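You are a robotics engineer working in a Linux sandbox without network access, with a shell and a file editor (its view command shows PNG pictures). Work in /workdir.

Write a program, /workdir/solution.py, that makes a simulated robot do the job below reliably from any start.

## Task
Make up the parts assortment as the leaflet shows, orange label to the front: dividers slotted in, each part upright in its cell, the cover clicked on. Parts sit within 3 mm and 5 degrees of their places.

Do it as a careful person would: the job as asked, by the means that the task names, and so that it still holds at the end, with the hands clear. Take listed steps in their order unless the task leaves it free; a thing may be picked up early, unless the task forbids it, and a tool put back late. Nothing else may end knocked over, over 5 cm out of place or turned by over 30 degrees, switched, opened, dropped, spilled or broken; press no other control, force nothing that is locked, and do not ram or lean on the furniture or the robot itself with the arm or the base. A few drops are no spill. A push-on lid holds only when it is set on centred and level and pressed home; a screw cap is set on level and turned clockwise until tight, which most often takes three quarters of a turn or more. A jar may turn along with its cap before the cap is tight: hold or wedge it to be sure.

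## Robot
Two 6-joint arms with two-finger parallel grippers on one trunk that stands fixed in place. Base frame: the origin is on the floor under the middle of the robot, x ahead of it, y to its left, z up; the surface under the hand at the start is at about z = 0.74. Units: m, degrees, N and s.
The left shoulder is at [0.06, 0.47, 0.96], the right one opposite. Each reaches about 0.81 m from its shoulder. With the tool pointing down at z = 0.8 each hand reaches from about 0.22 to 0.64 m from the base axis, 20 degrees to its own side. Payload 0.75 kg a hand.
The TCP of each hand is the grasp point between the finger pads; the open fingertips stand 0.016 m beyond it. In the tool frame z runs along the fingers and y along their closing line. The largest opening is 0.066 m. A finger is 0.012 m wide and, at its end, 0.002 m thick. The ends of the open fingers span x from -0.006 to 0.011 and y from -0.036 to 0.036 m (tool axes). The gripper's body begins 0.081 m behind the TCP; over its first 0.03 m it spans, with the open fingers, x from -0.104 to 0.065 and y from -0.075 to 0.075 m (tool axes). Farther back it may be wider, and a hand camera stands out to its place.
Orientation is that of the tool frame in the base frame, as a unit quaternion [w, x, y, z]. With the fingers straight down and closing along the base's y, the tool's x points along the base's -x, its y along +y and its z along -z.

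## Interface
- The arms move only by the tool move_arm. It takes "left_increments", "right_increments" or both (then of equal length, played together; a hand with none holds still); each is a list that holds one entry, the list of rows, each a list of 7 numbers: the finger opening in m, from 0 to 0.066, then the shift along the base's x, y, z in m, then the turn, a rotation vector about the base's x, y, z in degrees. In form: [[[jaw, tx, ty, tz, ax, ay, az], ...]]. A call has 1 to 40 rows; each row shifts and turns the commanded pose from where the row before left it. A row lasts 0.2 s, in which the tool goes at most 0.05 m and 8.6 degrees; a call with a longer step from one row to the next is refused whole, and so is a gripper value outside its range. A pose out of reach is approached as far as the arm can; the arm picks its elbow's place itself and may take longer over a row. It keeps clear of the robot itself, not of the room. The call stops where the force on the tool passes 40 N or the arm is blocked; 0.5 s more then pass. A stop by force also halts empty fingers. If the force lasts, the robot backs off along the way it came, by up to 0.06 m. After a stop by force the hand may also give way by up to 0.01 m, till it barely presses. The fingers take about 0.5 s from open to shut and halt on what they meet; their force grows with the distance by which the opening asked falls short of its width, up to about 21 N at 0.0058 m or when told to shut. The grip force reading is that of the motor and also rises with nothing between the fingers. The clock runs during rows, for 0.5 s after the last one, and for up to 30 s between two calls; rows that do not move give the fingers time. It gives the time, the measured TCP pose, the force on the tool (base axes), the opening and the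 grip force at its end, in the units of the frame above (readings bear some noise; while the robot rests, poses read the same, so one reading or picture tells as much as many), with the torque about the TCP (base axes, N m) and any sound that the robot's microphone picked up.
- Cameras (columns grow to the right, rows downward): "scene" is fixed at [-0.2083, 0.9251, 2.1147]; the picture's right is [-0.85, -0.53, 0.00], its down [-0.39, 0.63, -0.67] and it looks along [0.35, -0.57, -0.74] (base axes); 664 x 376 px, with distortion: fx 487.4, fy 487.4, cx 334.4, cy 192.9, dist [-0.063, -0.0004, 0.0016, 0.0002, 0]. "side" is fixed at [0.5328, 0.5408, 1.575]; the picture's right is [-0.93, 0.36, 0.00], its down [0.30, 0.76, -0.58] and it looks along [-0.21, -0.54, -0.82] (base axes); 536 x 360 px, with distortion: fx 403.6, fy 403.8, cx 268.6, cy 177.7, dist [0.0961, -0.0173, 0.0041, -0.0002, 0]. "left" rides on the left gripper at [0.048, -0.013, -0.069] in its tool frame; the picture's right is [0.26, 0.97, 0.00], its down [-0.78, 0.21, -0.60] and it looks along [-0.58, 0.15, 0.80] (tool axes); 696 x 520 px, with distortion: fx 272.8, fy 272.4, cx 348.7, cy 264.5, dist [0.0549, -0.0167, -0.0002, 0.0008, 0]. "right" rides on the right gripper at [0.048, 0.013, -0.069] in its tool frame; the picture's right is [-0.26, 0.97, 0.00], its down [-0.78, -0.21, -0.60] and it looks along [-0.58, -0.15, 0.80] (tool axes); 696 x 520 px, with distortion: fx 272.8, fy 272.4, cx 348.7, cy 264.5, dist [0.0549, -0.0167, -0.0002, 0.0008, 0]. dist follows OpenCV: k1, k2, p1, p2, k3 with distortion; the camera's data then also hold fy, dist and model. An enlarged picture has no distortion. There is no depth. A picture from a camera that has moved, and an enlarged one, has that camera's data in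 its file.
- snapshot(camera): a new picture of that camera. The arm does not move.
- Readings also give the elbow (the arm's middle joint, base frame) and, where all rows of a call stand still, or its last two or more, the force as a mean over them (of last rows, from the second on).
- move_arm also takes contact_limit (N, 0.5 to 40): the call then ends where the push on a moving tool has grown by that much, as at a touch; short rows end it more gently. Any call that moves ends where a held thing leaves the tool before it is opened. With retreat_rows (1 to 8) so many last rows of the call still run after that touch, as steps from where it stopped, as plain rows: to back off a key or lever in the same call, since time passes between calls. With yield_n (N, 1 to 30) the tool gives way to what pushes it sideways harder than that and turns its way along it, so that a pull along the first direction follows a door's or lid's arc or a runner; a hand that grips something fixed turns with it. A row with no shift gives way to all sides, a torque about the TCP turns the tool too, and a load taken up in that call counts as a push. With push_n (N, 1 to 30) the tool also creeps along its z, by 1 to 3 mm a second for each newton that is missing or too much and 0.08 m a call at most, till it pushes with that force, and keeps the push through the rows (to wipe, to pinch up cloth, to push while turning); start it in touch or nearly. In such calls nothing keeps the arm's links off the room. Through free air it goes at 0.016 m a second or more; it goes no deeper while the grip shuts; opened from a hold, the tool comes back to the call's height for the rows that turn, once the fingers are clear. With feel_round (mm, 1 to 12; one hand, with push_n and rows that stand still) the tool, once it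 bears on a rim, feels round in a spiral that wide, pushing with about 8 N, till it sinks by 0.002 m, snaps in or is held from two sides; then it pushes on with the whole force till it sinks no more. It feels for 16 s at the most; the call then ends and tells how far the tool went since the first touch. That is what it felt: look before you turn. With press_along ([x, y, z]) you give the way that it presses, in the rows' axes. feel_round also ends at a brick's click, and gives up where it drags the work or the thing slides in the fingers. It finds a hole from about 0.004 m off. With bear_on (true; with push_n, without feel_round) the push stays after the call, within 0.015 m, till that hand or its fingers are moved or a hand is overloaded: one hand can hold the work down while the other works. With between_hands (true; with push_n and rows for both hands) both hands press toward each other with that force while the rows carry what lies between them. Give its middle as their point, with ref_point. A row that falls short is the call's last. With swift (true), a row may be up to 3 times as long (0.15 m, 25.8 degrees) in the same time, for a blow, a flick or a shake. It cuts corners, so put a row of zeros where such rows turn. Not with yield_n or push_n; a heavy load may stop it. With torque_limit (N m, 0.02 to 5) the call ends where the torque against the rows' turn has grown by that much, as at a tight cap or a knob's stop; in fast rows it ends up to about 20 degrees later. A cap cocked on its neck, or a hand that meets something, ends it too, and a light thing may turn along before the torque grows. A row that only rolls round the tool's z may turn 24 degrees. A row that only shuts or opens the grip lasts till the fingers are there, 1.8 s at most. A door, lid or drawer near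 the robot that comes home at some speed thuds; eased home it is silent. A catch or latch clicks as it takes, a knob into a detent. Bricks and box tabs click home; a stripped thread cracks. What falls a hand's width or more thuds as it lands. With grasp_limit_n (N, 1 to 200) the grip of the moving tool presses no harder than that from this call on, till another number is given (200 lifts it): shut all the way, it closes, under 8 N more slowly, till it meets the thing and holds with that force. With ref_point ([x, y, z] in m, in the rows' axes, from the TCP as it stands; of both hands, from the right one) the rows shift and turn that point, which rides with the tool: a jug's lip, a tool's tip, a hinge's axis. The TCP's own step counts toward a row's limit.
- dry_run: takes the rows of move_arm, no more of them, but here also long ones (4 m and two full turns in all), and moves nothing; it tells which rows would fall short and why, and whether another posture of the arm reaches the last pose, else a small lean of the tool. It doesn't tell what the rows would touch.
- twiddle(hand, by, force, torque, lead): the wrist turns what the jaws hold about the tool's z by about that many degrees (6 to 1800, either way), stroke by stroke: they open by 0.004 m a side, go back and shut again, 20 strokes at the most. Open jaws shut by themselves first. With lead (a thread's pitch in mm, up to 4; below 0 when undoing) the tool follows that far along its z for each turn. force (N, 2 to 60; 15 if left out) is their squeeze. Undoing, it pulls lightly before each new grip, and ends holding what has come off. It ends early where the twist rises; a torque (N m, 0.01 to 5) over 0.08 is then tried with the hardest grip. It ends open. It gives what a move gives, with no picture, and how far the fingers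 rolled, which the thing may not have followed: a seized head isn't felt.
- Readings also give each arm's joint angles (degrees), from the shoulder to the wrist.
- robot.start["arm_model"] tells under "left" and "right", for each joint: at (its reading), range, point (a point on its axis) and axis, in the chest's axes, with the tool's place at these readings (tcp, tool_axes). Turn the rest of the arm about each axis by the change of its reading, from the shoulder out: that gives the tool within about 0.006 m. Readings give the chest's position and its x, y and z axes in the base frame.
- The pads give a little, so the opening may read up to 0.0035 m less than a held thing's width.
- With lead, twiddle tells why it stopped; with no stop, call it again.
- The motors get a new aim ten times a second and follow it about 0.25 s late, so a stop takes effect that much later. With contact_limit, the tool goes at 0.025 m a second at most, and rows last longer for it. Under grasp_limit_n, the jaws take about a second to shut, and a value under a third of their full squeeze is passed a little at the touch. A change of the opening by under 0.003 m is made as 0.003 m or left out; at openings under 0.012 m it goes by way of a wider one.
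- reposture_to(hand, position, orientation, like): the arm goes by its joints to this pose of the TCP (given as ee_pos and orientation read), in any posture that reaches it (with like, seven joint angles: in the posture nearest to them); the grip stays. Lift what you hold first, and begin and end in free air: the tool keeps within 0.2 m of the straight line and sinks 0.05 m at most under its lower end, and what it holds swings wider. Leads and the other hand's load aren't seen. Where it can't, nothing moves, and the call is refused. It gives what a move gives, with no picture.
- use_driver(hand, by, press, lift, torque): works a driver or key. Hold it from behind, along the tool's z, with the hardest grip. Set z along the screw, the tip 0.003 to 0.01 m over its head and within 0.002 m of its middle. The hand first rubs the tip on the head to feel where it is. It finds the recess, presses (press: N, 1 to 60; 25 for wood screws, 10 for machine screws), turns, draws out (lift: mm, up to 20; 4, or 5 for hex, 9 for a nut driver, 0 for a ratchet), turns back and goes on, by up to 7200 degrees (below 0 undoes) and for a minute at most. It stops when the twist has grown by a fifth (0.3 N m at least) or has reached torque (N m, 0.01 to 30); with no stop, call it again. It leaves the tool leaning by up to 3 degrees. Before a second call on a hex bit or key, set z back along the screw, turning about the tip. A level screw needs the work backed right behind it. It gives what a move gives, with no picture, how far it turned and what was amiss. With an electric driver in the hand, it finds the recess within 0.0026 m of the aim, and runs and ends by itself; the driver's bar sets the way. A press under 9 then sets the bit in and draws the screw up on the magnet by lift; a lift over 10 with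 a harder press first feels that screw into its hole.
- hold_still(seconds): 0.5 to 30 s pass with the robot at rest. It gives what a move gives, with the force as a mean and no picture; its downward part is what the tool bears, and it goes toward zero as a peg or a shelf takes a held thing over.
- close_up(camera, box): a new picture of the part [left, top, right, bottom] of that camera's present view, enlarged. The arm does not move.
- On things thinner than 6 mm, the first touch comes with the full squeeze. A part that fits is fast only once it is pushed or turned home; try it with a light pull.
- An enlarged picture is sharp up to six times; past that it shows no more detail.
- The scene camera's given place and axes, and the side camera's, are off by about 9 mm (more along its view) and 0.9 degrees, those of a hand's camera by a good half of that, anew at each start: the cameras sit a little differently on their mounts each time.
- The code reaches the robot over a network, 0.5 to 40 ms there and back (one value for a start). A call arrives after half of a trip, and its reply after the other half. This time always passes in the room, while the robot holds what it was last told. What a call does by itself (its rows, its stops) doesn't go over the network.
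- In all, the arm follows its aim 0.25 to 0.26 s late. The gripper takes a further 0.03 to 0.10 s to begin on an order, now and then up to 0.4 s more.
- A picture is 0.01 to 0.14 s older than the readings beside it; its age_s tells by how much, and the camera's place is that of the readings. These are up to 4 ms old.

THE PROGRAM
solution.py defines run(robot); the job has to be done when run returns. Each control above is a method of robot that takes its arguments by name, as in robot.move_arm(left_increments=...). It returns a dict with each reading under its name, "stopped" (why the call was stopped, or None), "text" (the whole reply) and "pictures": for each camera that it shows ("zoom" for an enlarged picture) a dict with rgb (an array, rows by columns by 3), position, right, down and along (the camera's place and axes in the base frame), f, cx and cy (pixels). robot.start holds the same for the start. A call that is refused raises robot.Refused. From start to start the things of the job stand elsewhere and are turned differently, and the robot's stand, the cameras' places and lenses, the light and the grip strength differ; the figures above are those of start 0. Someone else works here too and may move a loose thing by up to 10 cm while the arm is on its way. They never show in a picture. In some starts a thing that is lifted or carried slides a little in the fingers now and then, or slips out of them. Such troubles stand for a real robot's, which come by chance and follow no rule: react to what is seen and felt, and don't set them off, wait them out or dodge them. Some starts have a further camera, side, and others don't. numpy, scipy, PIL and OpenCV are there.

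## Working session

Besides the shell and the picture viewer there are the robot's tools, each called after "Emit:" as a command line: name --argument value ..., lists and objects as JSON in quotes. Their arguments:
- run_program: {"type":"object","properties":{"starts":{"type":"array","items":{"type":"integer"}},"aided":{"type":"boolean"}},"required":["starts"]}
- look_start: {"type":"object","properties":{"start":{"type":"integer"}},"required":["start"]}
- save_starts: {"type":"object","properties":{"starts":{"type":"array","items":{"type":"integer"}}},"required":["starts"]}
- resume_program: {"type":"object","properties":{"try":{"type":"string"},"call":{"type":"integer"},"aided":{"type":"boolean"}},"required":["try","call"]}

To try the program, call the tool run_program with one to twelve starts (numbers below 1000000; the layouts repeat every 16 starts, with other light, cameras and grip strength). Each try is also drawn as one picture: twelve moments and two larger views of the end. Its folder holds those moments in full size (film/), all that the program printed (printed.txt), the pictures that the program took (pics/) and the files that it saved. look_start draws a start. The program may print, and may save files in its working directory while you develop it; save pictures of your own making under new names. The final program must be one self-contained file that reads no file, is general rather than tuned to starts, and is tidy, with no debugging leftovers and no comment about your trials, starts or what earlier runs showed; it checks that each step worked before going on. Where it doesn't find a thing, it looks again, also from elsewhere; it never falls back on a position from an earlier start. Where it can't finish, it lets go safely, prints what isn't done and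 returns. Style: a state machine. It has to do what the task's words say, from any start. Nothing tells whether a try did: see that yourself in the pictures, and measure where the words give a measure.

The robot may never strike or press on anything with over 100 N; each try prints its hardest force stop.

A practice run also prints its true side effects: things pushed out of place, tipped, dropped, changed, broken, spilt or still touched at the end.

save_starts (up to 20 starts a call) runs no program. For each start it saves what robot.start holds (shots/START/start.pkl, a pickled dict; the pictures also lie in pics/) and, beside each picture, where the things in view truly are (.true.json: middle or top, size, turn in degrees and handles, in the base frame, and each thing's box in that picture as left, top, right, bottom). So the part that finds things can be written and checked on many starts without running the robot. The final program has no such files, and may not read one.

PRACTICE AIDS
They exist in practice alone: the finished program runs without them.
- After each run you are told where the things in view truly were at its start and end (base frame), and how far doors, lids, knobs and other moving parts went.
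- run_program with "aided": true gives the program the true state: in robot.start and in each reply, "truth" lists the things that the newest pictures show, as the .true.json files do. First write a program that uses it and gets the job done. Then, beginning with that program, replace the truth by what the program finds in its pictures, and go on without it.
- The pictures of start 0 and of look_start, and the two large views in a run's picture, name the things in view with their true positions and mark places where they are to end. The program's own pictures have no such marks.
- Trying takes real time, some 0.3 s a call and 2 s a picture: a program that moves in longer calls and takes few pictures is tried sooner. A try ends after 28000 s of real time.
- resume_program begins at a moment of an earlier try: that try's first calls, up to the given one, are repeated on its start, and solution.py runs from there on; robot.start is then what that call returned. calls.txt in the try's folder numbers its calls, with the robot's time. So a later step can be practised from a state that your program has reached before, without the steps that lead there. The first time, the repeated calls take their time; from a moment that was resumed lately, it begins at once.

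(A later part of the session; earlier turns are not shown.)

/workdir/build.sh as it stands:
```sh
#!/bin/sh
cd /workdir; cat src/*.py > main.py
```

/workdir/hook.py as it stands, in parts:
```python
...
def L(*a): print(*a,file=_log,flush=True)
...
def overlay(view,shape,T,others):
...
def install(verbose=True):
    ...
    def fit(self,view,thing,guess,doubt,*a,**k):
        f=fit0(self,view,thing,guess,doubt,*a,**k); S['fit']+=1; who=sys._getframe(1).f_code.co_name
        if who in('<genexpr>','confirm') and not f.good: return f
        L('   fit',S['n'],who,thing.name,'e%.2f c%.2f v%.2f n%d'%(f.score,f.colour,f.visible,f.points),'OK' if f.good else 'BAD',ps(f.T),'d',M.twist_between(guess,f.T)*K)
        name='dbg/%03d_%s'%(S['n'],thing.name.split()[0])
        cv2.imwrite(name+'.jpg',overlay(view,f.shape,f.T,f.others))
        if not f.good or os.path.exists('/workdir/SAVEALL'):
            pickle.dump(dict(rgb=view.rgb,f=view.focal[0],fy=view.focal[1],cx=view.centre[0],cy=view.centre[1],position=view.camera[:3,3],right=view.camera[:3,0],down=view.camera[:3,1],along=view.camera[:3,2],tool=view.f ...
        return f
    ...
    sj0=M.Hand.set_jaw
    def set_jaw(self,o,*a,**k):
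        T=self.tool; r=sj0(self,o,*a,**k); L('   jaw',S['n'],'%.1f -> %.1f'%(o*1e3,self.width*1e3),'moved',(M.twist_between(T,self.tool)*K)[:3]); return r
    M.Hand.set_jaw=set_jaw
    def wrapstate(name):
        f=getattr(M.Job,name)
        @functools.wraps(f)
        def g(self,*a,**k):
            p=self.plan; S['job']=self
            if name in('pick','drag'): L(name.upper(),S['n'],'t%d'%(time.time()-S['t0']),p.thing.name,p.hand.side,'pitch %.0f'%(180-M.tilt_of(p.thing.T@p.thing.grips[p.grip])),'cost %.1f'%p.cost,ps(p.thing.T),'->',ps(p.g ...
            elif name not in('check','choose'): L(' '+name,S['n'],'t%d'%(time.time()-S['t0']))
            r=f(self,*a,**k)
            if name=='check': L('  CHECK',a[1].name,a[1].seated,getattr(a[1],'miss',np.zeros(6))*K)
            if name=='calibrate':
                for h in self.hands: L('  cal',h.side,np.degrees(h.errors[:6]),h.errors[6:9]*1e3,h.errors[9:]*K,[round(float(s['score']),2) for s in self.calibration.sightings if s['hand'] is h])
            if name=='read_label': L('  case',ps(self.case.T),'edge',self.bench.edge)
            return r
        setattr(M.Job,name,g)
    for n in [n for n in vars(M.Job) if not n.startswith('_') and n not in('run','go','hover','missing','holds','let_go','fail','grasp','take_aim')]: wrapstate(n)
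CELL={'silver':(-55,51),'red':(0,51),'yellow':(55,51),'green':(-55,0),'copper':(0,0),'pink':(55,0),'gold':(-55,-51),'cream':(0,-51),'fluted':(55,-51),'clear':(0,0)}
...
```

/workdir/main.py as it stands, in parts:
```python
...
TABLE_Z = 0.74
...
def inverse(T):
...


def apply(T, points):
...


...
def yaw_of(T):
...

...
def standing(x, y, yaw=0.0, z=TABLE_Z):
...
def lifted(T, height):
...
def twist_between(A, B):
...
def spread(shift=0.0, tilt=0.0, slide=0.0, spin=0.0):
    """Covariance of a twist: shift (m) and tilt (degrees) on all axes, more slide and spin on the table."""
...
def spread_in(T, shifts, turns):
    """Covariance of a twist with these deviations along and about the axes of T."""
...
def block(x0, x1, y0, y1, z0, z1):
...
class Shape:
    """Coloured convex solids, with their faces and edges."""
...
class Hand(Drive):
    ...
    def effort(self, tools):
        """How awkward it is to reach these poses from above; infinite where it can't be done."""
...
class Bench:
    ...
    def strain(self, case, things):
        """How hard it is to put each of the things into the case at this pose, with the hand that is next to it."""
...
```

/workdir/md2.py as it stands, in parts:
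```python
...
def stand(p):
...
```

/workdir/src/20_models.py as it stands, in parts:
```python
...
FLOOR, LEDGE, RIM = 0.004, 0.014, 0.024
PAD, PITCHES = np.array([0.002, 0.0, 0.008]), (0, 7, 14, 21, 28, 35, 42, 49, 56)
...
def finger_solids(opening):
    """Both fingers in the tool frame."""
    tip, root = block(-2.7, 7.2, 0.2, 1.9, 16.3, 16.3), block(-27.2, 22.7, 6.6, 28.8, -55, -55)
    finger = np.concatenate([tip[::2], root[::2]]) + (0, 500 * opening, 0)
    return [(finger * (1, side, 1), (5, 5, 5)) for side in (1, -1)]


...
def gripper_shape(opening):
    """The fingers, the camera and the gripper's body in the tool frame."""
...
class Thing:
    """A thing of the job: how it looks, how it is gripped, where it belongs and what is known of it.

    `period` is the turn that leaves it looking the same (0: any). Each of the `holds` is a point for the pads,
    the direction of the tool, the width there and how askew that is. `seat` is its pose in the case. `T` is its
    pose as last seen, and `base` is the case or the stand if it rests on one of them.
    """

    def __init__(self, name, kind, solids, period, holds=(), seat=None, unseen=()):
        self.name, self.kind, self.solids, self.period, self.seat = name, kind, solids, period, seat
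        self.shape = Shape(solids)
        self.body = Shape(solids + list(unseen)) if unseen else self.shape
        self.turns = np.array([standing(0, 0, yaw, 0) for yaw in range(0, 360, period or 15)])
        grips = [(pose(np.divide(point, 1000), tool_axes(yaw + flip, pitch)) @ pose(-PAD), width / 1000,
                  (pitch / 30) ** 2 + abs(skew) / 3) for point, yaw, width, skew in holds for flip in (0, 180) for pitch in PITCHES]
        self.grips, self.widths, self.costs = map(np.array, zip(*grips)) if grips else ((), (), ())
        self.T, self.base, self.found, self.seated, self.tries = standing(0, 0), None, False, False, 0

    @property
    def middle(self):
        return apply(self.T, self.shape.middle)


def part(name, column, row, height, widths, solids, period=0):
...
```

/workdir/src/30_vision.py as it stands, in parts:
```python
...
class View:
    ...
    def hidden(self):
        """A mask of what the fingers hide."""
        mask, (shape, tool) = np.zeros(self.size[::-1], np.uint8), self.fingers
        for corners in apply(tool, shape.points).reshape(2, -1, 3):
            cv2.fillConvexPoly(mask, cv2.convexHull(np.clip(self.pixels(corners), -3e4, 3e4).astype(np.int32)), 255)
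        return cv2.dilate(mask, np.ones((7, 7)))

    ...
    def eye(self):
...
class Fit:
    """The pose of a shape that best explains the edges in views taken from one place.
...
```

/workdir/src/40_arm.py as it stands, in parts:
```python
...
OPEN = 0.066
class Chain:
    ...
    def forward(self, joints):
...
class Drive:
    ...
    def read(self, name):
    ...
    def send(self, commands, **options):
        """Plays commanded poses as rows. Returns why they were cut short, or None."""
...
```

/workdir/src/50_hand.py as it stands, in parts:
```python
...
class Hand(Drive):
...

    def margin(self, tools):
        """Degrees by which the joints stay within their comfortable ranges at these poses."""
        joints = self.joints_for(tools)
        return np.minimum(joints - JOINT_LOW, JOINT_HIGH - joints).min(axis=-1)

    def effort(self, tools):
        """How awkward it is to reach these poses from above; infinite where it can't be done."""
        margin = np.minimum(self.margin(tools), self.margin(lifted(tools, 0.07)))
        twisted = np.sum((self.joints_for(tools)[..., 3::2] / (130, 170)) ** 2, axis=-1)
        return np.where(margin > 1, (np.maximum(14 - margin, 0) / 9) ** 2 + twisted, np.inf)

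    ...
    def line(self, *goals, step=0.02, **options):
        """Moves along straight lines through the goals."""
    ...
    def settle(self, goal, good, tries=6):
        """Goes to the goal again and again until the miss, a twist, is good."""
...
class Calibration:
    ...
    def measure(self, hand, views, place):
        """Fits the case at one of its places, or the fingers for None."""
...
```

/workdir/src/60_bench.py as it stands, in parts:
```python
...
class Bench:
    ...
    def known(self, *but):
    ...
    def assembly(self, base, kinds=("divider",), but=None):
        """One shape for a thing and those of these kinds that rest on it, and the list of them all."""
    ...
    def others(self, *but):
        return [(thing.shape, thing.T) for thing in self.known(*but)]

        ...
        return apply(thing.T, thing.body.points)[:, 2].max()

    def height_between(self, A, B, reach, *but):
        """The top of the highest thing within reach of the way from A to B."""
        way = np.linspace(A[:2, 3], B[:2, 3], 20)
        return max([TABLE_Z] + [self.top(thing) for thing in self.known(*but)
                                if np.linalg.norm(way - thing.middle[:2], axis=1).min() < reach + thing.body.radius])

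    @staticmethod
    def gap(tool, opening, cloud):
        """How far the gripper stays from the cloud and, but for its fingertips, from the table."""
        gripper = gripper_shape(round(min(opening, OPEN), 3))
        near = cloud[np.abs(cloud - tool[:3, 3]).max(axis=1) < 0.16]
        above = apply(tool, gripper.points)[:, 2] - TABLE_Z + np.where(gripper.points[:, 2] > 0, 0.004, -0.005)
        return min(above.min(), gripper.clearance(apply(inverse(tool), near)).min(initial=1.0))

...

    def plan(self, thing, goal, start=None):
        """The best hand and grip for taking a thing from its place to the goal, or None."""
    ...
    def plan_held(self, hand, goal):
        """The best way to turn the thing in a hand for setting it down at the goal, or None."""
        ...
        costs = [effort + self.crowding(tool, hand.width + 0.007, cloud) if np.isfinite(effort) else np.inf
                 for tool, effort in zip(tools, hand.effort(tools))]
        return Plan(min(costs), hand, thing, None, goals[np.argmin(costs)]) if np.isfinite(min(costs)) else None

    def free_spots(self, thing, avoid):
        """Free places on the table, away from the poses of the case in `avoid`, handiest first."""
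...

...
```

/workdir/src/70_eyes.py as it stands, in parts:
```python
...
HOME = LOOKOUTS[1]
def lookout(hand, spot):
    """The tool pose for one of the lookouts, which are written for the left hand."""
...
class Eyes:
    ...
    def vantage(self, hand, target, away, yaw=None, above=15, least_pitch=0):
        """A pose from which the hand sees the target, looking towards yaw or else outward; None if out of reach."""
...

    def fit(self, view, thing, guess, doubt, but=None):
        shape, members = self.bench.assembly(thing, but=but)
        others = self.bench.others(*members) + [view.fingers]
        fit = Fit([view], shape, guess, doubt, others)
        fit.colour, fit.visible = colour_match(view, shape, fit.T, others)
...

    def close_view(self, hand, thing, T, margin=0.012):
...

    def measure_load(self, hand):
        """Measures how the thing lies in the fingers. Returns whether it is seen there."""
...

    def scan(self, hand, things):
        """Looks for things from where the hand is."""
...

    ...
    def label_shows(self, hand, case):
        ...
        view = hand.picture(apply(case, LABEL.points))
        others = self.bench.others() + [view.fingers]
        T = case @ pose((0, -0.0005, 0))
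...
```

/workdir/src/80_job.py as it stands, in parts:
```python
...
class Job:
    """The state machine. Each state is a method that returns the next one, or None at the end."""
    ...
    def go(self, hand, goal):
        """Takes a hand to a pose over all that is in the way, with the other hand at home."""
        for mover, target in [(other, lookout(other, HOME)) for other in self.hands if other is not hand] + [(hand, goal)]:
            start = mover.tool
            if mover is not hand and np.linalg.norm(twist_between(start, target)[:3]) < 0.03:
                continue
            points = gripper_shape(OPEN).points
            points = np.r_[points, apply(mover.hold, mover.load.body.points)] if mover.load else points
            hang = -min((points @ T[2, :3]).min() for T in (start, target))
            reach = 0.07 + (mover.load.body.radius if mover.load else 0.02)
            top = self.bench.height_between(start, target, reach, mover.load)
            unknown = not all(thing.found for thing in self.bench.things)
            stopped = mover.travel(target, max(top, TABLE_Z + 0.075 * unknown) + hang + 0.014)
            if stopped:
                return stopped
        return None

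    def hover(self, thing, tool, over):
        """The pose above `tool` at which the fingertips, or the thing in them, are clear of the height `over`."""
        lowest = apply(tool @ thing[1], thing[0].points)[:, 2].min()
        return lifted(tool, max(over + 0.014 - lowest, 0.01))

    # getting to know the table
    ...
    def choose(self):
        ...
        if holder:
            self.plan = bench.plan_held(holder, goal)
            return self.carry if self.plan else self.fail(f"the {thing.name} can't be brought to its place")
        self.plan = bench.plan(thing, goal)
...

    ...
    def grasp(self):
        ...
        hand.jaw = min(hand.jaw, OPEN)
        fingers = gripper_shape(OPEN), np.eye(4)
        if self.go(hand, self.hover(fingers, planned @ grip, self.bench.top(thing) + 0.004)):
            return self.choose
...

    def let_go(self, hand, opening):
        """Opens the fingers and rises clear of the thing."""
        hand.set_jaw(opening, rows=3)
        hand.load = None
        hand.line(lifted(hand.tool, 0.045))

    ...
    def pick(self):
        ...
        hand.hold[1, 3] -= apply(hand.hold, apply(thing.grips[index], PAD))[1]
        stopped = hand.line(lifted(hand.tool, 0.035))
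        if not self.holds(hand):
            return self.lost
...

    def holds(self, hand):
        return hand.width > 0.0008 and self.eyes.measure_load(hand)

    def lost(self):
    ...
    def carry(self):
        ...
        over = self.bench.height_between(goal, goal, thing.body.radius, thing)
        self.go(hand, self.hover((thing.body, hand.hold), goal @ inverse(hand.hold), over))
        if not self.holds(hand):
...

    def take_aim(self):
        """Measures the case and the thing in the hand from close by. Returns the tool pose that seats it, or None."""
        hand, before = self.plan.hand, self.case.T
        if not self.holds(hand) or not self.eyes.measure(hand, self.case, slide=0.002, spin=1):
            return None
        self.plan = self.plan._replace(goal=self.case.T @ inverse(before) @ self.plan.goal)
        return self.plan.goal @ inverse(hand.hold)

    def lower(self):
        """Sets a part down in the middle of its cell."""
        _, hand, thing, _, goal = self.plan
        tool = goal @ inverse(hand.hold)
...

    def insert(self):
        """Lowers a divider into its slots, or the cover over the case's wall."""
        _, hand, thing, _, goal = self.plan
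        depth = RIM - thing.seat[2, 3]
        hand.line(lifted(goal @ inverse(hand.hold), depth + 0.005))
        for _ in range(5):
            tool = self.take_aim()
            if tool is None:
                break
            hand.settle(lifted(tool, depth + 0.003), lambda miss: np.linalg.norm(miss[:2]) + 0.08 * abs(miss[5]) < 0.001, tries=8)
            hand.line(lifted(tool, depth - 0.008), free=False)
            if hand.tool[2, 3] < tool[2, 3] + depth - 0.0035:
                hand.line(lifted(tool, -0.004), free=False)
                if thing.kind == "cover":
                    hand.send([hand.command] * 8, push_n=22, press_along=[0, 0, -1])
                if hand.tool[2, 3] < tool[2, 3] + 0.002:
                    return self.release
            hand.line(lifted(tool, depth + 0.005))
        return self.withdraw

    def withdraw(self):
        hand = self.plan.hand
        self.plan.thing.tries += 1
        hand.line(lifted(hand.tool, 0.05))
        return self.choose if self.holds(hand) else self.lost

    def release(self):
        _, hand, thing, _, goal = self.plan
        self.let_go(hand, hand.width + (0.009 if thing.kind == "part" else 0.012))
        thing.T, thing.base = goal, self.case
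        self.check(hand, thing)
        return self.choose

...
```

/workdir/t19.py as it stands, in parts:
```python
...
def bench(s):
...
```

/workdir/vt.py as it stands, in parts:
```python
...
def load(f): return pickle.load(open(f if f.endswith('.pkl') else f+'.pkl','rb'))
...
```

View /workdir/my/a.png

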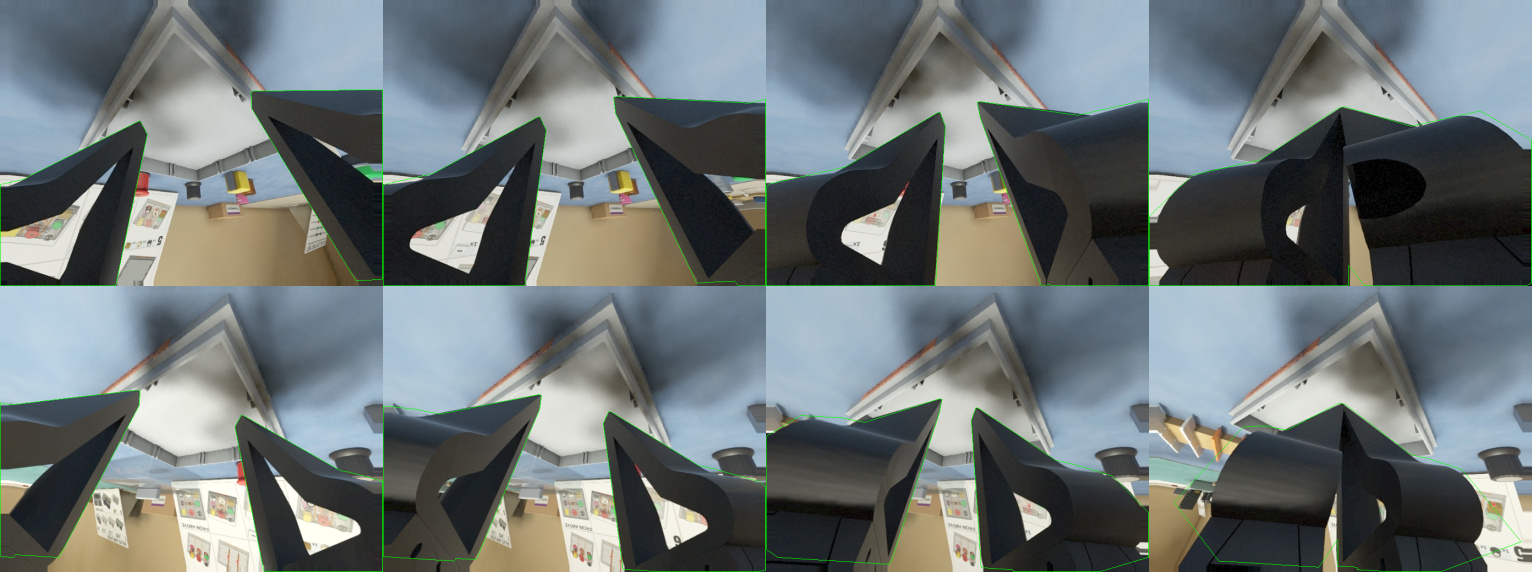

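```bash
cd /workdir && cat t19.py | head -50
```

```text
from vt import *
import json,types
class FH(Hand):
    def __init__(s,side): s.side=side; s.chain=Chain((0.06,0.47 if side=='left' else -0.47,0.96)); s.errors=np.zeros(15); s.load=None
def bench(s):
    B=Bench([FH('left'),FH('right')]); B.edge=0.25
    t=json.load(open(f'shots/{s}/pics/000_scene.true.json')); t=t if isinstance(t,list) else t['things']
    for x in t:
        w=x['name'].split()
        th=[h for h in B.things if not h.found and h.name.split()[0] in w and h.name.split()[-1]==w[-1]][0]; th.T=standing(*x['centre'][:2],x['yaw'],x['foot_top_z'][0])
        th.found=True
    return B
def show(p): return '-' if p is None else '%s%d:%.1f'%(p.hand.side[0],PITCHES[p.grip%len(PITCHES)],p.cost)
if __name__=='__main__':
  for s in map(int,sys.argv[1:]) if sys.argv[1:] else range(16):
    B=bench(s); t0=time.time(); out=[]
    for it in range(10):
        if abs(wrap(yaw_of(B.case.T)+90))<6 and B.strain(B.case.T,B.steps).max()<3: break
        path,inway=B.route(B.steps)
        if path is None: out.append('NOROUTE'); break
        if inway:
            th=inway[0]; p=B.plan_aside(th,path,path[-1]@th.seat); out.append('park %s %s'%(th.name.split()[0],show(p)))
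            if p is None: break
            th.T=p.goal; continue
        p,part=B.stroke(path); out.append('drag %s %d'%(show(p),len(part or [])))
        if p is None: break
        B.case.T=p.goal
    out.append('case %s'%B.case.T[:2,3].round(3)); t1=time.time()
    for th in B.steps:
        g=B.case.T@th.seat; p=B.plan(th,g)
        if p is None or p.cost>5:
            q=B.plan_aside(th,[],g) if th.kind!='divider' else None; out.append('(%s %s via %s)'%(th.name.split()[0],show(p),show(q)))
        else: out.append(show(p))
        th.T=g
    print(s,*out,'%.0fs %.0fs'%(t1-t0,time.time()-t1),flush=True)
```

```bash
cd /workdir && cat > t21.py <<'E'
from t19 import *
B=bench(0)
for x in (0.32,0.35,0.38):
  for y in (-0.08,-0.05,-0.02,0.0,0.02,0.05,0.08,0.11):
    C=standing(x,y,-90); print(x,'%5.2f'%y,B.strain(C,B.steps).round(1), [PITCHES[np.argmin(B.hands[0].effort(C@t.seat@t.grips)+t.costs)%len(PITCHES)] for t in B.steps[4:7]])
for s in range(16):
    B=bench(s); print(s,'case',B.case.T[:2,3].round(2),'stand',B.stand.T[:2,3].round(2),'cover',B.cover.T[:2,3].round(2),int(yaw_of(B.cover.T)),'parts y<0.17:',[tuple((t.T[:2,3]*100).round().astype(int).tolist()) for t in B.steps[4:-1] if t.T[1,3]<0.17],'far',[(t.name.split()[0],round(float(np.linalg.norm(t.T[:2,3]-(.06,.47))),2)) for t in B.steps[4:-1] if np.linalg.norm(t.T[:2,3]-(.06,.47))>0.63])
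E
python3 t21.py
```

```text
0.32 -0.08 [0.  0.  0.1 0.1 2.9 0.6 0.1 1.3 0.4 0.1 0.  0.2 0.9 0. ] [35, 21, 7]
0.32 -0.05 [0.  0.  0.1 0.1 1.6 0.3 0.1 0.6 0.1 0.  0.  0.1 0.4 0. ] [28, 14, 7]
0.32 -0.02 [0.  0.  0.1 0.1 0.9 0.1 0.  0.3 0.  0.  0.  0.  0.2 0. ] [21, 7, 0]
0.32  0.00 [0.1 0.  0.1 0.2 0.6 0.1 0.  0.2 0.  0.  0.  0.  0.1 0. ] [21, 7, 0]
0.32  0.02 [0.1 0.  0.1 0.6 0.3 0.  0.  0.1 0.  0.  0.  0.  0.  0. ] [14, 0, 0]
0.32  0.05 [0.3 0.1 0.2 1.9 0.1 0.  0.  0.  0.  0.  0.  0.  0.  0.1] [7, 0, 0]
0.32  0.08 [0.7 0.3 0.7 8.  0.  0.  0.  0.  0.  0.  0.  0.  0.  0.3] [0, 0, 0]
0.32  0.11 [1.5 0.8 2.4 8.  0.  0.  0.  0.  0.  0.  0.  0.  0.  0.6] [0, 0, 0]
0.35 -0.08 [0.1 0.  0.1 0.1 4.1 1.  0.2 1.7 0.5 0.1 0.  0.2 1.1 0. ] [42, 28, 14]
0.35 -0.05 [0.  0.  0.1 0.1 2.4 0.5 0.1 0.9 0.2 0.  0.  0.1 0.5 0. ] [35, 21, 7]
0.35 -0.02 [0.1 0.  0.1 0.2 1.4 0.2 0.  0.5 0.1 0.  0.  0.  0.2 0. ] [28, 14, 0]
0.35  0.00 [0.1 0.  0.1 0.5 0.9 0.1 0.  0.2 0.  0.  0.  0.  0.1 0. ] [21, 7, 0]
0.35  0.02 [0.3 0.1 0.1 1.  0.6 0.1 0.  0.1 0.  0.  0.  0.  0.1 0.1] [21, 7, 0]
0.35  0.05 [0.6 0.3 0.4 2.8 0.3 0.  0.  0.1 0.  0.  0.  0.  0.  0.3] [14, 0, 0]
0.35  0.08 [1.2 0.6 1.2 8.  0.1 0.  0.  0.  0.  0.  0.  0.  0.  0.5] [7, 0, 0]
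0.35  0.11 [2.2 1.1 3.6 8.  0.1 0.  0.  0.  0.  0.  0.  0.  0.  1. ] [0, 0, 0]
0.38 -0.08 [0.1 0.  0.1 0.1 8.  1.4 0.5 2.1 0.8 0.2 0.1 0.5 1.4 0.1] [49, 28, 21]
0.38 -0.05 [0.1 0.  0.1 0.1 3.7 0.8 0.2 1.2 0.4 0.1 0.  0.2 0.8 0. ] [42, 21, 14]
0.38 -0.02 [0.1 0.  0.1 0.4 2.2 0.5 0.1 0.6 0.2 0.  0.  0.1 0.3 0. ] [35, 14, 7]
0.38  0.00 [0.3 0.1 0.1 0.8 1.5 0.2 0.  0.5 0.1 0.  0.  0.  0.2 0.1] [28, 14, 0]
0.38  0.02 [0.5 0.1 0.2 1.6 1.  0.1 0.  0.2 0.  0.  0.  0.  0.1 0.1] [21, 7, 0]
0.38  0.05 [1.  0.4 0.6 8.  0.5 0.1 0.  0.1 0.  0.  0.  0.  0.  0.3] [14, 7, 0]
0.38  0.08 [1.9 0.9 1.9 8.  0.2 0.  0.  0.  0.  0.  0.1 0.  0.  0.8] [7, 0, 0]
0.38  0.11 [3.3 1.7 8.  8.  0.1 0.  0.  0.  0.  0.  0.1 0.  0.  1.5] [0, 0, 0]
0 case [ 0.47 -0.01] stand [ 0.34 -0.3 ] cover [ 0.56 -0.35] -92 parts y<0.17: [(32, -9), (34, -18), (62, -9), (38, 13)] far [('copper', 0.7), ('green', 0.64), ('cream', 0.79)]
1 case [ 0.47 -0.04] stand [ 0.34 -0.28] cover [ 0.56 -0.28] -95 parts y<0.17: [(33, -11), (60, 11), (31, -1), (63, -8), (42, 9)] far [('yellow', 0.63), ('red', 0.65), ('copper', 0.79)]
2 case [ 0.36 -0.03] stand [ 0.32 -0.3 ] cover [ 0.49 -0.3 ] -85 parts y<0.17: [(27, 15), (57, -3), (46, 15), (36, 16)] far [('red', 0.72)]
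3 case [ 0.42 -0.03] stand [ 0.34 -0.26] cover [ 0.53 -0.25] -96 parts y<0.17: [(49, 13), (58, -3), (24, 17), (35, 13), (59, 10)] far [('red', 0.72), ('black', 0.64)]
4 case [ 0.56 -0.03] stand [ 0.38 -0.3 ] cover [ 0.55 -0.34] -90 parts y<0.17: [(42, -6), (34, 5), (52, 13), (30, -14), (37, 14)] far [('red', 0.64), ('copper', 0.66)]
5 case [0.51 0.02] stand [ 0.33 -0.17] cover [ 0.55 -0.26] -107 parts y<0.17: [(33, 17), (32, 5), (38, 7), (62, 17)] far [('cream', 0.69), ('black', 0.64)]
6 case [ 0.4  -0.13] stand [ 0.36 -0.36] cover [ 0.55 -0.36] -92 parts y<0.17: [(57, -8), (59, -19), (56, 0), (30, 3), (57, 15)] far [('yellow', 0.75), ('red', 0.85), ('silver', 0.69), ('gold', 0.72)]
7 case [0.55 0.05] stand [ 0.44 -0.22] cover [ 0.64 -0.25] -156 parts y<0.17: [(35, 8), (39, -8)] far [('silver', 0.69), ('copper', 0.65)]
8 case [0.41 0.04] stand [ 0.35 -0.22] cover [ 0.54 -0.23] -84 parts y<0.17: [(56, 8), (60, 16), (57, -1)] far [('red', 0.63), ('black', 0.7)]
9 case [ 0.54 -0.08] stand [ 0.37 -0.33] cover [ 0.56 -0.33] -89 parts y<0.17: [(33, 16), (40, 14), (54, 7), (59, 17), (30, 9)] far []
10 case [ 0.45 -0.1 ] stand [ 0.37 -0.33] cover [ 0.54 -0.31] -89 parts y<0.17: [(57, 4), (49, 13), (42, 16), (44, 4), (32, 2)] far [('yellow', 0.67)]
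11 case [0.48 0.03] stand [ 0.38 -0.21] cover [ 0.59 -0.25] -75 parts y<0.17: [(33, 0), (62, 14), (61, -1)] far [('cream', 0.65), ('black', 0.73)]
12 case [ 0.5 -0.1] stand [ 0.34 -0.32] cover [ 0.58 -0.31] -88 parts y<0.17: [(34, 2), (55, 5), (43, 9), (50, 15), (42, 16)] far [('red', 0.65)]
13 case [ 0.43 -0.06] stand [ 0.36 -0.29] cover [ 0.54 -0.35] -1 parts y<0.17: [(61, 0), (53, 12), (42, 11), (61, 12)] far [('yellow', 0.73), ('black', 0.65)]
14 case [0.47 0.08] stand [ 0.37 -0.2 ] cover [ 0.57 -0.22] -88 parts y<0.17: [(52, -7), (39, -8), (62, -7)] far [('yellow', 0.71), ('silver', 0.64), ('copper', 0.64), ('green', 0.78), ('cream', 0.63)]
15 case [ 0.45 -0.14] stand [ 0.38 -0.41] cover [ 0.58 -0.38] -81 parts y<0.17: [(63, 3), (59, 10), (63, -13), (39, 12), (53, 1), (31, 3)] far [('yellow', 0.72), ('pink', 0.65), ('copper', 0.83), ('green', 0.71), ('cream', 0.66)]
```

```bash
cd /workdir && python3 - <<'E'
import re
def sub(f,a,b,n=1):
    s=open(f).read(); assert a in s,(f,a); open(f,'w').write(s.replace(a,b) if n==0 else s.replace(a,b,n))
sub('src/20_models.py','''    finger = np.concatenate([tip[::2], root[::2]]) + (0, 500 * opening, 0)
    return [(finger * (1, side, 1), (5, 5, 5)) for side in (1, -1)]''','''    finger, knuckle = np.concatenate([tip[::2], root[::2]]), block(0, 26, 5, 27.5, -61, -43.5)
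    return [((solid + (0, 500 * opening, 0)) * (1, side, 1), (5, 5, 5)) for solid in (finger, knuckle) for side in (1, -1)]''')
sub('src/30_vision.py','reshape(2, -1, 3)','reshape(-1, 8, 3)')
sub('src/40_arm.py','''    def set_jaw(''','''    def relax(self):
        """Takes the push off the joints where they stand."""
        return self.send([self.chain.forward(self.joints + self.sag)] * 2)

    def set_jaw(''')
sub('src/50_hand.py','''    def margin(self, tools):''','''    @property
    def fingers(self):
        return Shape(finger_solids(self.width)), self.tool

    def margin(self, tools):''')
sub('src/50_hand.py','''    def effort(self, tools):''','''    def effort(self, tools, least=4):''')
sub('src/50_hand.py','np.where(margin > 1,','np.where(margin > least,')
sub('src/60_bench.py','zip(tools, hand.effort(tools))]','zip(tools, hand.effort(tools, least=-4))]')
sub('src/60_bench.py','''        return [(thing.shape, thing.T) for thing in self.known(*but)]''','''        return [(thing.shape, thing.T) for thing in self.known(*but)] + [hand.fingers for hand in self.hands]''')
sub('src/60_bench.py','''    def free_spots(''','''    def plan_down(self, hand):
        """The best way to set the thing in a hand down on a free spot, or None."""
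        for spot in self.free_spots(hand.load, []):
            plans = [self.plan_held(hand, standing(*spot, yaw)) for yaw in range(0, hand.load.period or 1, 30)]
            if any(plans):
                return min(filter(None, plans), key=lambda plan: plan.cost)
        return None

    def free_spots(''')
sub('src/70_eyes.py','''    def fit(self, view, thing, guess, doubt, but=None):
        shape, members = self.bench.assembly(thing, but=but)
        others = self.bench.others(*members) + [view.fingers]
        fit = Fit([view], shape, guess, doubt, others)''','''    def fit(self, view, thing, guess, doubt, but=None, more=()):
        shape, members = self.bench.assembly(thing, but=but)
        others = self.bench.others(*members)
        fit = Fit([view, *more], shape, guess, doubt, others)''')
sub('src/70_eyes.py','self.bench.others() + [view.fingers]','self.bench.others()')
s=open('src/70_eyes.py').read()
a=s.index('    def measure_load'); b=s.index('    def scan')
s=s[:a]+'''    def side_view(self, helper):
        """The other hand's picture of the case, with its camera placed so that the case is where it is known to be."""
        case = self.bench.case
        view = self.close_view(helper, case, lifted(case.T, 0.015), margin=0.02)
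        fit = self.fit(view, case, case.T, spread(0.003, 0.5))
        view.camera = case.T @ inverse(fit.T) @ view.camera
        return [view] if fit.good else []

    def measure_load(self, hand, side_views=()):
        """Measures how the thing lies in the fingers. Returns whether it is seen there."""
        thing, tool = hand.load, hand.tool
        views, lever, fits = [*side_views, self.close_view(hand, thing, tool @ hand.hold)], np.eye(6), []
        lever[:3, 3:] = np.cross(np.eye(3), (tool @ hand.hold)[:3, 3] - apply(tool, PAD)).T
        for slip, swing in ((0.0015, 1.5), (0.006, 10)):
            about_pads = spread_in(tool, (slip, 0.0007, slip), (0.6, swing, swing if thing.kind == "part" else 0.6))
            fits.append(self.fit(views[0], thing, tool @ hand.hold, lever @ about_pads @ lever.T, more=views[1:]))
        fit = fits[fits[1].score > fits[0].score + 0.03]
        if fit.good:
            thing.T, hand.hold = fit.T, inverse(tool) @ fit.T
        return fit.good

'''+s[b:]
open('src/70_eyes.py','w').write(s)

s=open('src/80_job.py').read()
s=s.replace('''        for mover, target in [(other, lookout(other, HOME)) for other in self.hands if other is not hand] + [(hand, goal)]:
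            start = mover.tool
            if mover is not hand and np.linalg.norm(twist_between(start, target)[:3]) < 0.03:
                continue
            points = gripper_shape(OPEN).points
            points = np.r_[points, apply(mover.hold, mover.load.body.points)] if mover.load else points
            hang = -min((points @ T[2, :3]).min() for T in (start, target))
            reach = 0.07 + (mover.load.body.radius if mover.load else 0.02)
            top = self.bench.height_between(start, target, reach, mover.load)
            unknown = not all(thing.found for thing in self.bench.things)
            stopped = mover.travel(target, max(top, TABLE_Z + 0.075 * unknown) + hang + 0.014)
            if stopped:
                return stopped
        return None
''','''        other = self.other(hand)
        home = lookout(other, HOME)
        away = np.linalg.norm(other.tool[:3, 3] - home[:3, 3]) > 0.03
        return away and self.travel(other, home) or self.travel(hand, goal)

    def travel(self, hand, goal):
        start, points = hand.tool, gripper_shape(OPEN).points
        points = np.r_[points, apply(hand.hold, hand.load.body.points)] if hand.load else points
        hang = -min((points @ T[2, :3]).min() for T in (start, goal))
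        top = self.bench.height_between(start, goal, 0.07 + (hand.load.body.radius if hand.load else 0.02), hand.load)
        unknown = not all(thing.found for thing in self.bench.things)
        return hand.travel(goal, max(top, TABLE_Z + 0.075 * unknown) + hang + 0.014)

    def other(self, hand):
        return self.hands[hand is self.hands[0]]
''')
s=s.replace('''    def hover(self, thing, tool, over):
        """The pose above `tool` at which the fingertips, or the thing in them, are clear of the height `over`."""
        lowest = apply(tool @ thing[1], thing[0].points)[:, 2].min()
        return lifted(tool, max(over + 0.014 - lowest, 0.01))
''','''    @staticmethod
    def hover(tool, points, over):
        """The pose above `tool` at which these points, given in its frame, are clear of the height `over`."""
        return lifted(tool, max(over + 0.014 - apply(tool, points)[:, 2].min(), 0.01))
''')
s=s.replace('''        fingers = gripper_shape(OPEN), np.eye(4)
        if self.go(hand, self.hover(fingers, planned @ grip, self.bench.top(thing) + 0.004)):''','''        if self.go(hand, self.hover(planned @ grip, gripper_shape(OPEN).points, self.bench.top(thing) + 0.004)):''')
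s=s.replace('self.hover((thing.body, hand.hold), goal @ inverse(hand.hold), over)','self.hover(goal @ inverse(hand.hold), apply(hand.hold, thing.body.points), over)')
s=s.replace('''            self.plan = bench.plan_held(holder, goal)
''','''            self.plan = bench.plan_held(holder, goal) or bench.plan_down(holder)
''')
s=s.replace('''        hand.set_jaw(opening, rows=3)
        hand.load = None
''','''        hand.relax()
        hand.set_jaw(opening, rows=3)
        hand.load = None
''')
s=s.replace('''        stopped = hand.line(lifted(hand.tool, 0.035))
        if not self.holds''','''        stopped = not hand.settle(lifted(hand.tool, 0.035), lambda miss: abs(miss[2]) < 0.004, tries=3)
        if not self.holds''')
s=s.replace('''        return hand.width > 0.0008 and self.eyes.measure_load(hand)
''','''        return hand.width > 0.0008 and (hand.load.kind == "divider" or self.eyes.measure_load(hand))
''')
a=s.index('    def take_aim'); b=s.index('    def lower')
s=s[:a]+'''    def take_aim(self):
        """Measures the case and the thing in the hand from close by. Returns the tool pose that seats it, or None."""
        (_, hand, thing, _, goal), before = self.plan, self.case.T
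        if not self.eyes.measure(hand, self.case, slide=0.002, spin=1):
            return None
        if not self.eyes.measure_load(hand, [] if thing.kind == "part" else self.eyes.side_view(self.other(hand))):
            return None
        self.plan = self.plan._replace(goal=self.case.T @ inverse(before) @ goal)
        return self.plan.goal @ inverse(hand.hold)

'''+s[b:]
a=s.index('    def insert'); b=s.index('    def withdraw')
s=s[:a]+'''    def insert(self):
        """Lowers a divider into its slots, or the cover over the case's wall, while the other hand watches."""
        _, hand, thing, _, goal = self.plan
        helper, depth = self.other(hand), RIM - thing.seat[2, 3]
        watch = self.eyes.vantage(helper, self.case.middle, 0.36, -50 * np.sign(helper.chain.shoulder[1]), above=26)
        if watch is not None:
            self.travel(helper, watch)
        tool = goal @ inverse(hand.hold)
        for _ in range(6):
            hand.line(lifted(tool, depth + 0.007))
            tool = self.take_aim()
            if tool is None:
                break
            hand.settle(lifted(tool, depth + 0.003), lambda miss: np.linalg.norm(miss[:2]) + 0.08 * abs(miss[5]) < 0.001, tries=8)
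            hand.line(lifted(tool, depth - 0.008), free=False)
            entered = self.take_aim()
            if entered is None:
                break
            tool = entered
            if self.stands_over(thing) < depth - 0.003:
                hand.line(lifted(tool, -0.004), free=False)
                if thing.kind == "cover":
                    hand.send([hand.command] * 8, push_n=22, press_along=[0, 0, -1])
                if hand.tool[2, 3] < tool[2, 3] + 0.002:
                    return self.release
        return self.withdraw

    def stands_over(self, thing):
        """How far the highest end of a thing is above its planned place."""
        return np.max(apply(thing.T, thing.body.points)[:, 2] - apply(self.plan.goal, thing.body.points)[:, 2])

'''+s[b:]
open('src/80_job.py','w').write(s)

sub('hook.py',"cv2.imwrite(name+'.jpg',overlay(view,f.shape,f.T,f.others))","cv2.imwrite(name+'.jpg',np.hstack([overlay(v,f.shape,f.T,f.others) for v in f.views]))")
sub('hook.py',"'run','go','hover',","'run','go','travel','other','stands_over','hover',")
sub('hook.py',"    def wrapstate(name):","""    so0=M.Job.stands_over
    def stands_over(self,th):
        r=so0(self,th); L('   over %.1f'%(r*1e3),'miss',M.twist_between(self.plan.goal,th.T)*K); return r
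    M.Job.stands_over=stands_over
    def wrapstate(name):""")
E
sh build.sh; python3 -c "import main"
```

```text
(no output)
```

Emit:
run_program --starts '[2,3,9,12]' --aided true

```text
start 2: the program ran to its end; ended at 162 s after 122 calls; force stops 0; side effects: lot divider is still touched; picture: runs/018_start2/film.png
truly, at the start (base frame, m): grey assortment case middle [0.361, -0.029, 0.752], turned 115.0 degrees; long white divider middle [0.269, -0.294, 0.754], turned -95.0 degrees; long white divider middle [0.302, -0.297, 0.754], turned -95.0 degrees; short orange divider middle [0.335, -0.299, 0.754], turned -95.0 degrees; short orange divider middle [0.367, -0.302, 0.754], turned -95.0 degrees; silver capacitor middle [0.48, 0.301, 0.763], turned 156.0 degrees; red wire spool middle [0.572, -0.032, 0.758], turned 74.0 degrees; yellow transformer middle [0.267, 0.154, 0.759], turned -143.0 degrees; green pilot lamp middle [0.625, 0.244, 0.761], turned -10.0 degrees; copper choke middle [0.457, 0.147, 0.758], turned -130.0 degrees; pink capacitor middle [0.503, 0.229, 0.761], turned 27.0 degrees; gold heat sink middle [0.359, 0.156, 0.757], turned -141.0 degrees; cream rheostat middle [0.256, 0.297, 0.763], turned -168.0 degrees; fluted black knob middle [0.642, 0.346, 0.757], turned 173.0 degrees; clear cover middle [0.489, -0.305, 0.775], turned -85.0 degrees; divider stand middle [0.318, -0.298, 0.745], turned -95.0 degrees
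truly, at the end (base frame, m): grey assortment case middle [0.339, 0.003, 0.752], turned -90.0 degrees; long white divider middle [0.364, 0.003, 0.777], turned -90.0 degrees; long white divider middle [0.3, -0.296, 0.754], turned -95.0 degrees; short orange divider middle [0.333, -0.299, 0.754], turned -95.0 degrees; short orange divider middle [0.366, -0.302, 0.754], turned -95.0 degrees; silver capacitor middle [0.48, 0.301, 0.763], turned 156.0 degrees; red wire spool middle [0.572, -0.032, 0.758], turned 74.0 degrees; yellow transformer middle [0.267, 0.154, 0.759], turned -143.0 degrees; green pilot lamp middle [0.625, 0.244, 0.761], turned -10.0 degrees; copper choke middle [0.457, 0.147, 0.758], turned -130.0 degrees; pink capacitor middle [0.503, 0.229, 0.761], turned 27.0 degrees; gold heat sink middle [0.359, 0.156, 0.757], turned -141.0 degrees; cream rheostat middle [0.256, 0.297, 0.763], turned -168.0 degrees; fluted black knob middle [0.642, 0.346, 0.757], turned 173.0 degrees; clear cover middle [0.489, -0.305, 0.775], turned -85.0 degrees; divider stand middle [0.316, -0.298, 0.745], turned -95.0 degrees
CRASH

start 3: the program ran to its end; ended at 151 s after 106 calls; force stops 0; side effects: lot divider is still touched; picture: runs/018_start3/film.png
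truly, at the start (base frame, m): grey assortment case middle [0.421, -0.034, 0.752], turned -95.0 degrees; long white divider middle [0.29, -0.276, 0.754], turned -76.0 degrees; long white divider middle [0.322, -0.268, 0.754], turned -76.0 degrees; short orange divider middle [0.354, -0.26, 0.754], turned -76.0 degrees; short orange divider middle [0.386, -0.252, 0.754], turned -76.0 degrees; silver capacitor middle [0.381, 0.392, 0.763], turned 3.0 degrees; red wire spool middle [0.578, -0.032, 0.758], turned -172.0 degrees; yellow transformer middle [0.488, 0.132, 0.759], turned 91.0 degrees; green pilot lamp middle [0.328, 0.25, 0.761], turned 145.0 degrees; copper choke middle [0.513, 0.205, 0.758], turned 143.0 degrees; pink capacitor middle [0.596, 0.298, 0.761], turned 21.0 degrees; gold heat sink middle [0.243, 0.169, 0.757], turned -65.0 degrees; cream rheostat middle [0.349, 0.131, 0.763], turned -31.0 degrees; fluted black knob middle [0.588, 0.101, 0.757], turned -110.0 degrees; clear cover middle [0.531, -0.252, 0.775], turned -96.0 degrees; divider stand middle [0.338, -0.264, 0.745], turned -76.0 degrees
truly, at the end (base frame, m): grey assortment case middle [0.351, -0.002, 0.752], turned -91.0 degrees; long white divider middle [0.378, -0.004, 0.778], turned -92.0 degrees; long white divider middle [0.322, -0.268, 0.754], turned -76.0 degrees; short orange divider middle [0.354, -0.26, 0.754], turned -76.0 degrees; short orange divider middle [0.386, -0.252, 0.754], turned -76.0 degrees; silver capacitor middle [0.381, 0.392, 0.763], turned 3.0 degrees; red wire spool middle [0.578, -0.032, 0.758], turned -172.0 degrees; yellow transformer middle [0.488, 0.132, 0.759], turned 91.0 degrees; green pilot lamp middle [0.328, 0.25, 0.761], turned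 145.0 degrees; copper choke middle [0.513, 0.205, 0.758], turned 143.0 degrees; pink capacitor middle [0.596, 0.298, 0.761], turned 21.0 degrees; gold heat sink middle [0.243, 0.169, 0.757], turned -65.0 degrees; cream rheostat middle [0.349, 0.131, 0.763], turned -31.0 degrees; fluted black knob middle [0.588, 0.101, 0.757], turned -110.0 degrees; clear cover middle [0.531, -0.252, 0.775], turned -96.0 degrees; divider stand middle [0.338, -0.264, 0.745], turned -76.0 degrees
CRASH

start 9: the program ran to its end; ended at 109 s after 86 calls; force stops 0; side effects: lot sink is still touched; picture: runs/018_start9/film.png
truly, at the start (base frame, m): grey assortment case middle [0.536, -0.085, 0.752], turned 104.0 degrees; long white divider middle [0.323, -0.349, 0.754], turned -63.0 degrees; long white divider middle [0.353, -0.334, 0.754], turned -63.0 degrees; short orange divider middle [0.382, -0.319, 0.754], turned -63.0 degrees; short orange divider middle [0.412, -0.304, 0.754], turned -63.0 degrees; silver capacitor middle [0.398, 0.136, 0.763], turned -128.0 degrees; red wire spool middle [0.331, 0.163, 0.758], turned -117.0 degrees; yellow transformer middle [0.541, 0.393, 0.759], turned 138.0 degrees; green pilot lamp middle [0.59, 0.236, 0.761], turned -65.0 degrees; copper choke middle [0.594, 0.168, 0.758], turned 55.0 degrees; pink capacitor middle [0.54, 0.07, 0.761], turned 9.0 degrees; gold heat sink middle [0.305, 0.093, 0.757], turned 100.0 degrees; cream rheostat middle [0.468, 0.347, 0.763], turned -23.0 degrees; fluted black knob middle [0.423, 0.226, 0.757], turned 36.0 degrees; clear cover middle [0.562, -0.33, 0.775], turned -89.0 degrees; divider stand middle [0.368, -0.326, 0.745], turned -63.0 degrees
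truly, at the end (base frame, m): grey assortment case middle [0.536, -0.085, 0.752], turned 104.0 degrees; long white divider middle [0.323, -0.349, 0.754], turned -63.0 degrees; long white divider middle [0.353, -0.334, 0.754], turned -63.0 degrees; short orange divider middle [0.382, -0.319, 0.754], turned -63.0 degrees; short orange divider middle [0.412, -0.304, 0.754], turned -63.0 degrees; silver capacitor middle [0.398, 0.136, 0.763], turned -128.0 degrees; red wire spool middle [0.331, 0.163, 0.758], turned -117.0 degrees; yellow transformer middle [0.541, 0.393, 0.759], turned 138.0 degrees; green pilot lamp middle [0.59, 0.236, 0.761], turned -65.0 degrees; copper choke middle [0.594, 0.168, 0.758], turned 55.0 degrees; pink capacitor middle [0.54, 0.07, 0.761], turned 9.0 degrees; gold heat sink middle [0.305, 0.096, 0.79], turned 100.0 degrees; cream rheostat middle [0.468, 0.347, 0.763], turned -23.0 degrees; fluted black knob middle [0.423, 0.226, 0.757], turned 36.0 degrees; clear cover middle [0.562, -0.33, 0.775], turned -89.0 degrees; divider stand middle [0.368, -0.326, 0.745], turned -63.0 degrees
CRASH

start 12: the program ran to its end; ended at 134 s after 105 calls; force stops 0; side effects: lot transformer is still touched; picture: runs/018_start12/film.png
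truly, at the start (base frame, m): grey assortment case middle [0.5, -0.097, 0.752], turned -169.0 degrees; long white divider middle [0.297, -0.305, 0.754], turned -102.0 degrees; long white divider middle [0.329, -0.312, 0.754], turned -102.0 degrees; short orange divider middle [0.362, -0.319, 0.754], turned -102.0 degrees; short orange divider middle [0.394, -0.326, 0.754], turned -102.0 degrees; silver capacitor middle [0.433, 0.092, 0.763], turned -116.0 degrees; red wire spool middle [0.55, 0.05, 0.758], turned -56.0 degrees; yellow transformer middle [0.337, 0.018, 0.759], turned -128.0 degrees; green pilot lamp middle [0.425, 0.159, 0.761], turned 154.0 degrees; copper choke middle [0.301, 0.329, 0.758], turned -123.0 degrees; pink capacitor middle [0.505, 0.152, 0.761], turned -124.0 degrees; gold heat sink middle [0.612, 0.221, 0.757], turned -96.0 degrees; cream rheostat middle [0.656, 0.325, 0.763], turned 134.0 degrees; fluted black knob middle [0.431, 0.283, 0.757], turned 55.0 degrees; clear cover middle [0.576, -0.308, 0.775], turned -88.0 degrees; divider stand middle [0.345, -0.316, 0.745], turned -102.0 degrees
truly, at the end (base frame, m): grey assortment case middle [0.5, -0.097, 0.752], turned -169.0 degrees; long white divider middle [0.297, -0.305, 0.754], turned -102.0 degrees; long white divider middle [0.329, -0.312, 0.754], turned -102.0 degrees; short orange divider middle [0.362, -0.319, 0.754], turned -102.0 degrees; short orange divider middle [0.394, -0.326, 0.754], turned -102.0 degrees; silver capacitor middle [0.433, 0.092, 0.763], turned -116.0 degrees; red wire spool middle [0.55, 0.05, 0.758], turned -56.0 degrees; yellow transformer middle [0.337, 0.02, 0.792], turned -128.0 degrees; green pilot lamp middle [0.425, 0.159, 0.761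], turned 154.0 degrees; copper choke middle [0.301, 0.329, 0.758], turned -123.0 degrees; pink capacitor middle [0.505, 0.152, 0.761], turned -124.0 degrees; gold heat sink middle [0.612, 0.221, 0.757], turned -96.0 degrees; cream rheostat middle [0.656, 0.325, 0.763], turned 134.0 degrees; fluted black knob middle [0.431, 0.283, 0.757], turned 55.0 degrees; clear cover middle [0.576, -0.308, 0.775], turned -88.0 degrees; divider stand middle [0.345, -0.316, 0.745], turned -102.0 degrees
CRASH
```

```bash
cd /workdir && for s in 2 9; do tail -22 runs/018_start$s/log.txt | cut -c1-200; done
```

```text
  File "/workdir/hook.py", line 96, in run
    try: (entry or M.run)(Spy(robot))
         ~~~~~~~~~~~~~~~~^^^^^^^^^^^^
  File "/workdir/main.py", line 1642, in run
    Job(robot).run()
    ~~~~~~~~~~~~~~^^
  File "/workdir/main.py", line 1294, in run
    state = state()
  File "/workdir/hook.py", line 70, in g
    r=f(self,*a,**k)
  File "/workdir/main.py", line 1570, in insert
    tool = self.take_aim()
  File "/workdir/main.py", line 1543, in take_aim
    if not self.eyes.measure_load(hand, [] if thing.kind == "part" else self.eyes.side_view(self.other(hand))):
           ~~~~~~~~~~~~~~~~~~~~~~^^^^^^^^^^^^^^^^^^^^^^^^^^^^^^^^^^^^^^^^^^^^^^^^^^^^^^^^^^^^^^^^^^^^^^^^^^^^^
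  File "/workdir/main.py", line 1230, in measure_load
    fit = fits[fits[1].score > fits[0].score + 0.03]
          ~~~~^^^^^^^^^^^^^^^^^^^^^^^^^^^^^^^^^^^^^^
TypeError: list indices must be integers or slices, not numpy.bool

END 119 calls 69 fits 152s real 24s cpu None
VERDICT FAIL 16 case [0.339, 0.003, 0.752] -90.0 BAD long:0.5/0/22/t0 BAD long:299.3/-5/0/t0 BAD short:274.6/85/0/t0 BAD short:278.8/85/0/t0 BAD silver:259.1/66/-4/t0 BAD red:185.3/0/-4/t0 BAD yellow:
    try: (entry or M.run)(Spy(robot))
         ~~~~~~~~~~~~~~~~^^^^^^^^^^^^
  File "/workdir/main.py", line 1642, in run
    Job(robot).run()
    ~~~~~~~~~~~~~~^^
  File "/workdir/main.py", line 1294, in run
    state = state()
  File "/workdir/hook.py", line 70, in g
    r=f(self,*a,**k)
  File "/workdir/main.py", line 1502, in pick
    if not self.holds(hand):
           ~~~~~~~~~~^^^^^^
  File "/workdir/main.py", line 1508, in holds
    return hand.width > 0.0008 and (hand.load.kind == "divider" or self.eyes.measure_load(hand))
                                                                   ~~~~~~~~~~~~~~~~~~~~~~^^^^^^
  File "/workdir/main.py", line 1230, in measure_load
    fit = fits[fits[1].score > fits[0].score + 0.03]
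          ~~~~^^^^^^^^^^^^^^^^^^^^^^^^^^^^^^^^^^^^^^
TypeError: list indices must be integers or slices, not numpy.bool

END 83 calls 54 fits 110s real 20s cpu None
VERDICT FAIL 16 case [0.536, -0.085, 0.752] 104.0 BAD long:319.2/13/0/t0 BAD long:289.8/13/0/t0 BAD short:262.3/-77/0/t0 BAD short:232.5/-77/0/t0 BAD silver:304.2/-52/-4/t0 BAD red:303.3/0/-4/t0 BAD y
```

```bash
cd /workdir && ls runs/018_start9 && sed -i 's/fit = fits\[fits\[1\].score > fits\[0\].score + 0.03\]/fit = fits[1] if fits[1].score > fits[0].score + 0.03 else fits[0]/' src/70_eyes.py && sh build.sh && tail -3 runs/018_start2/calls.txt | cut -c1-200; python3 -m pyflakes main.py 2>&1 | head -3
```

```text
calls.txt
dbg
film
film.png
log.txt
pics
printed.txt
solution.py
120 162.1 s snapshot
121 162.1 s snapshot
122 162.1 s snapshot
python3.13: No module named pyflakes
```

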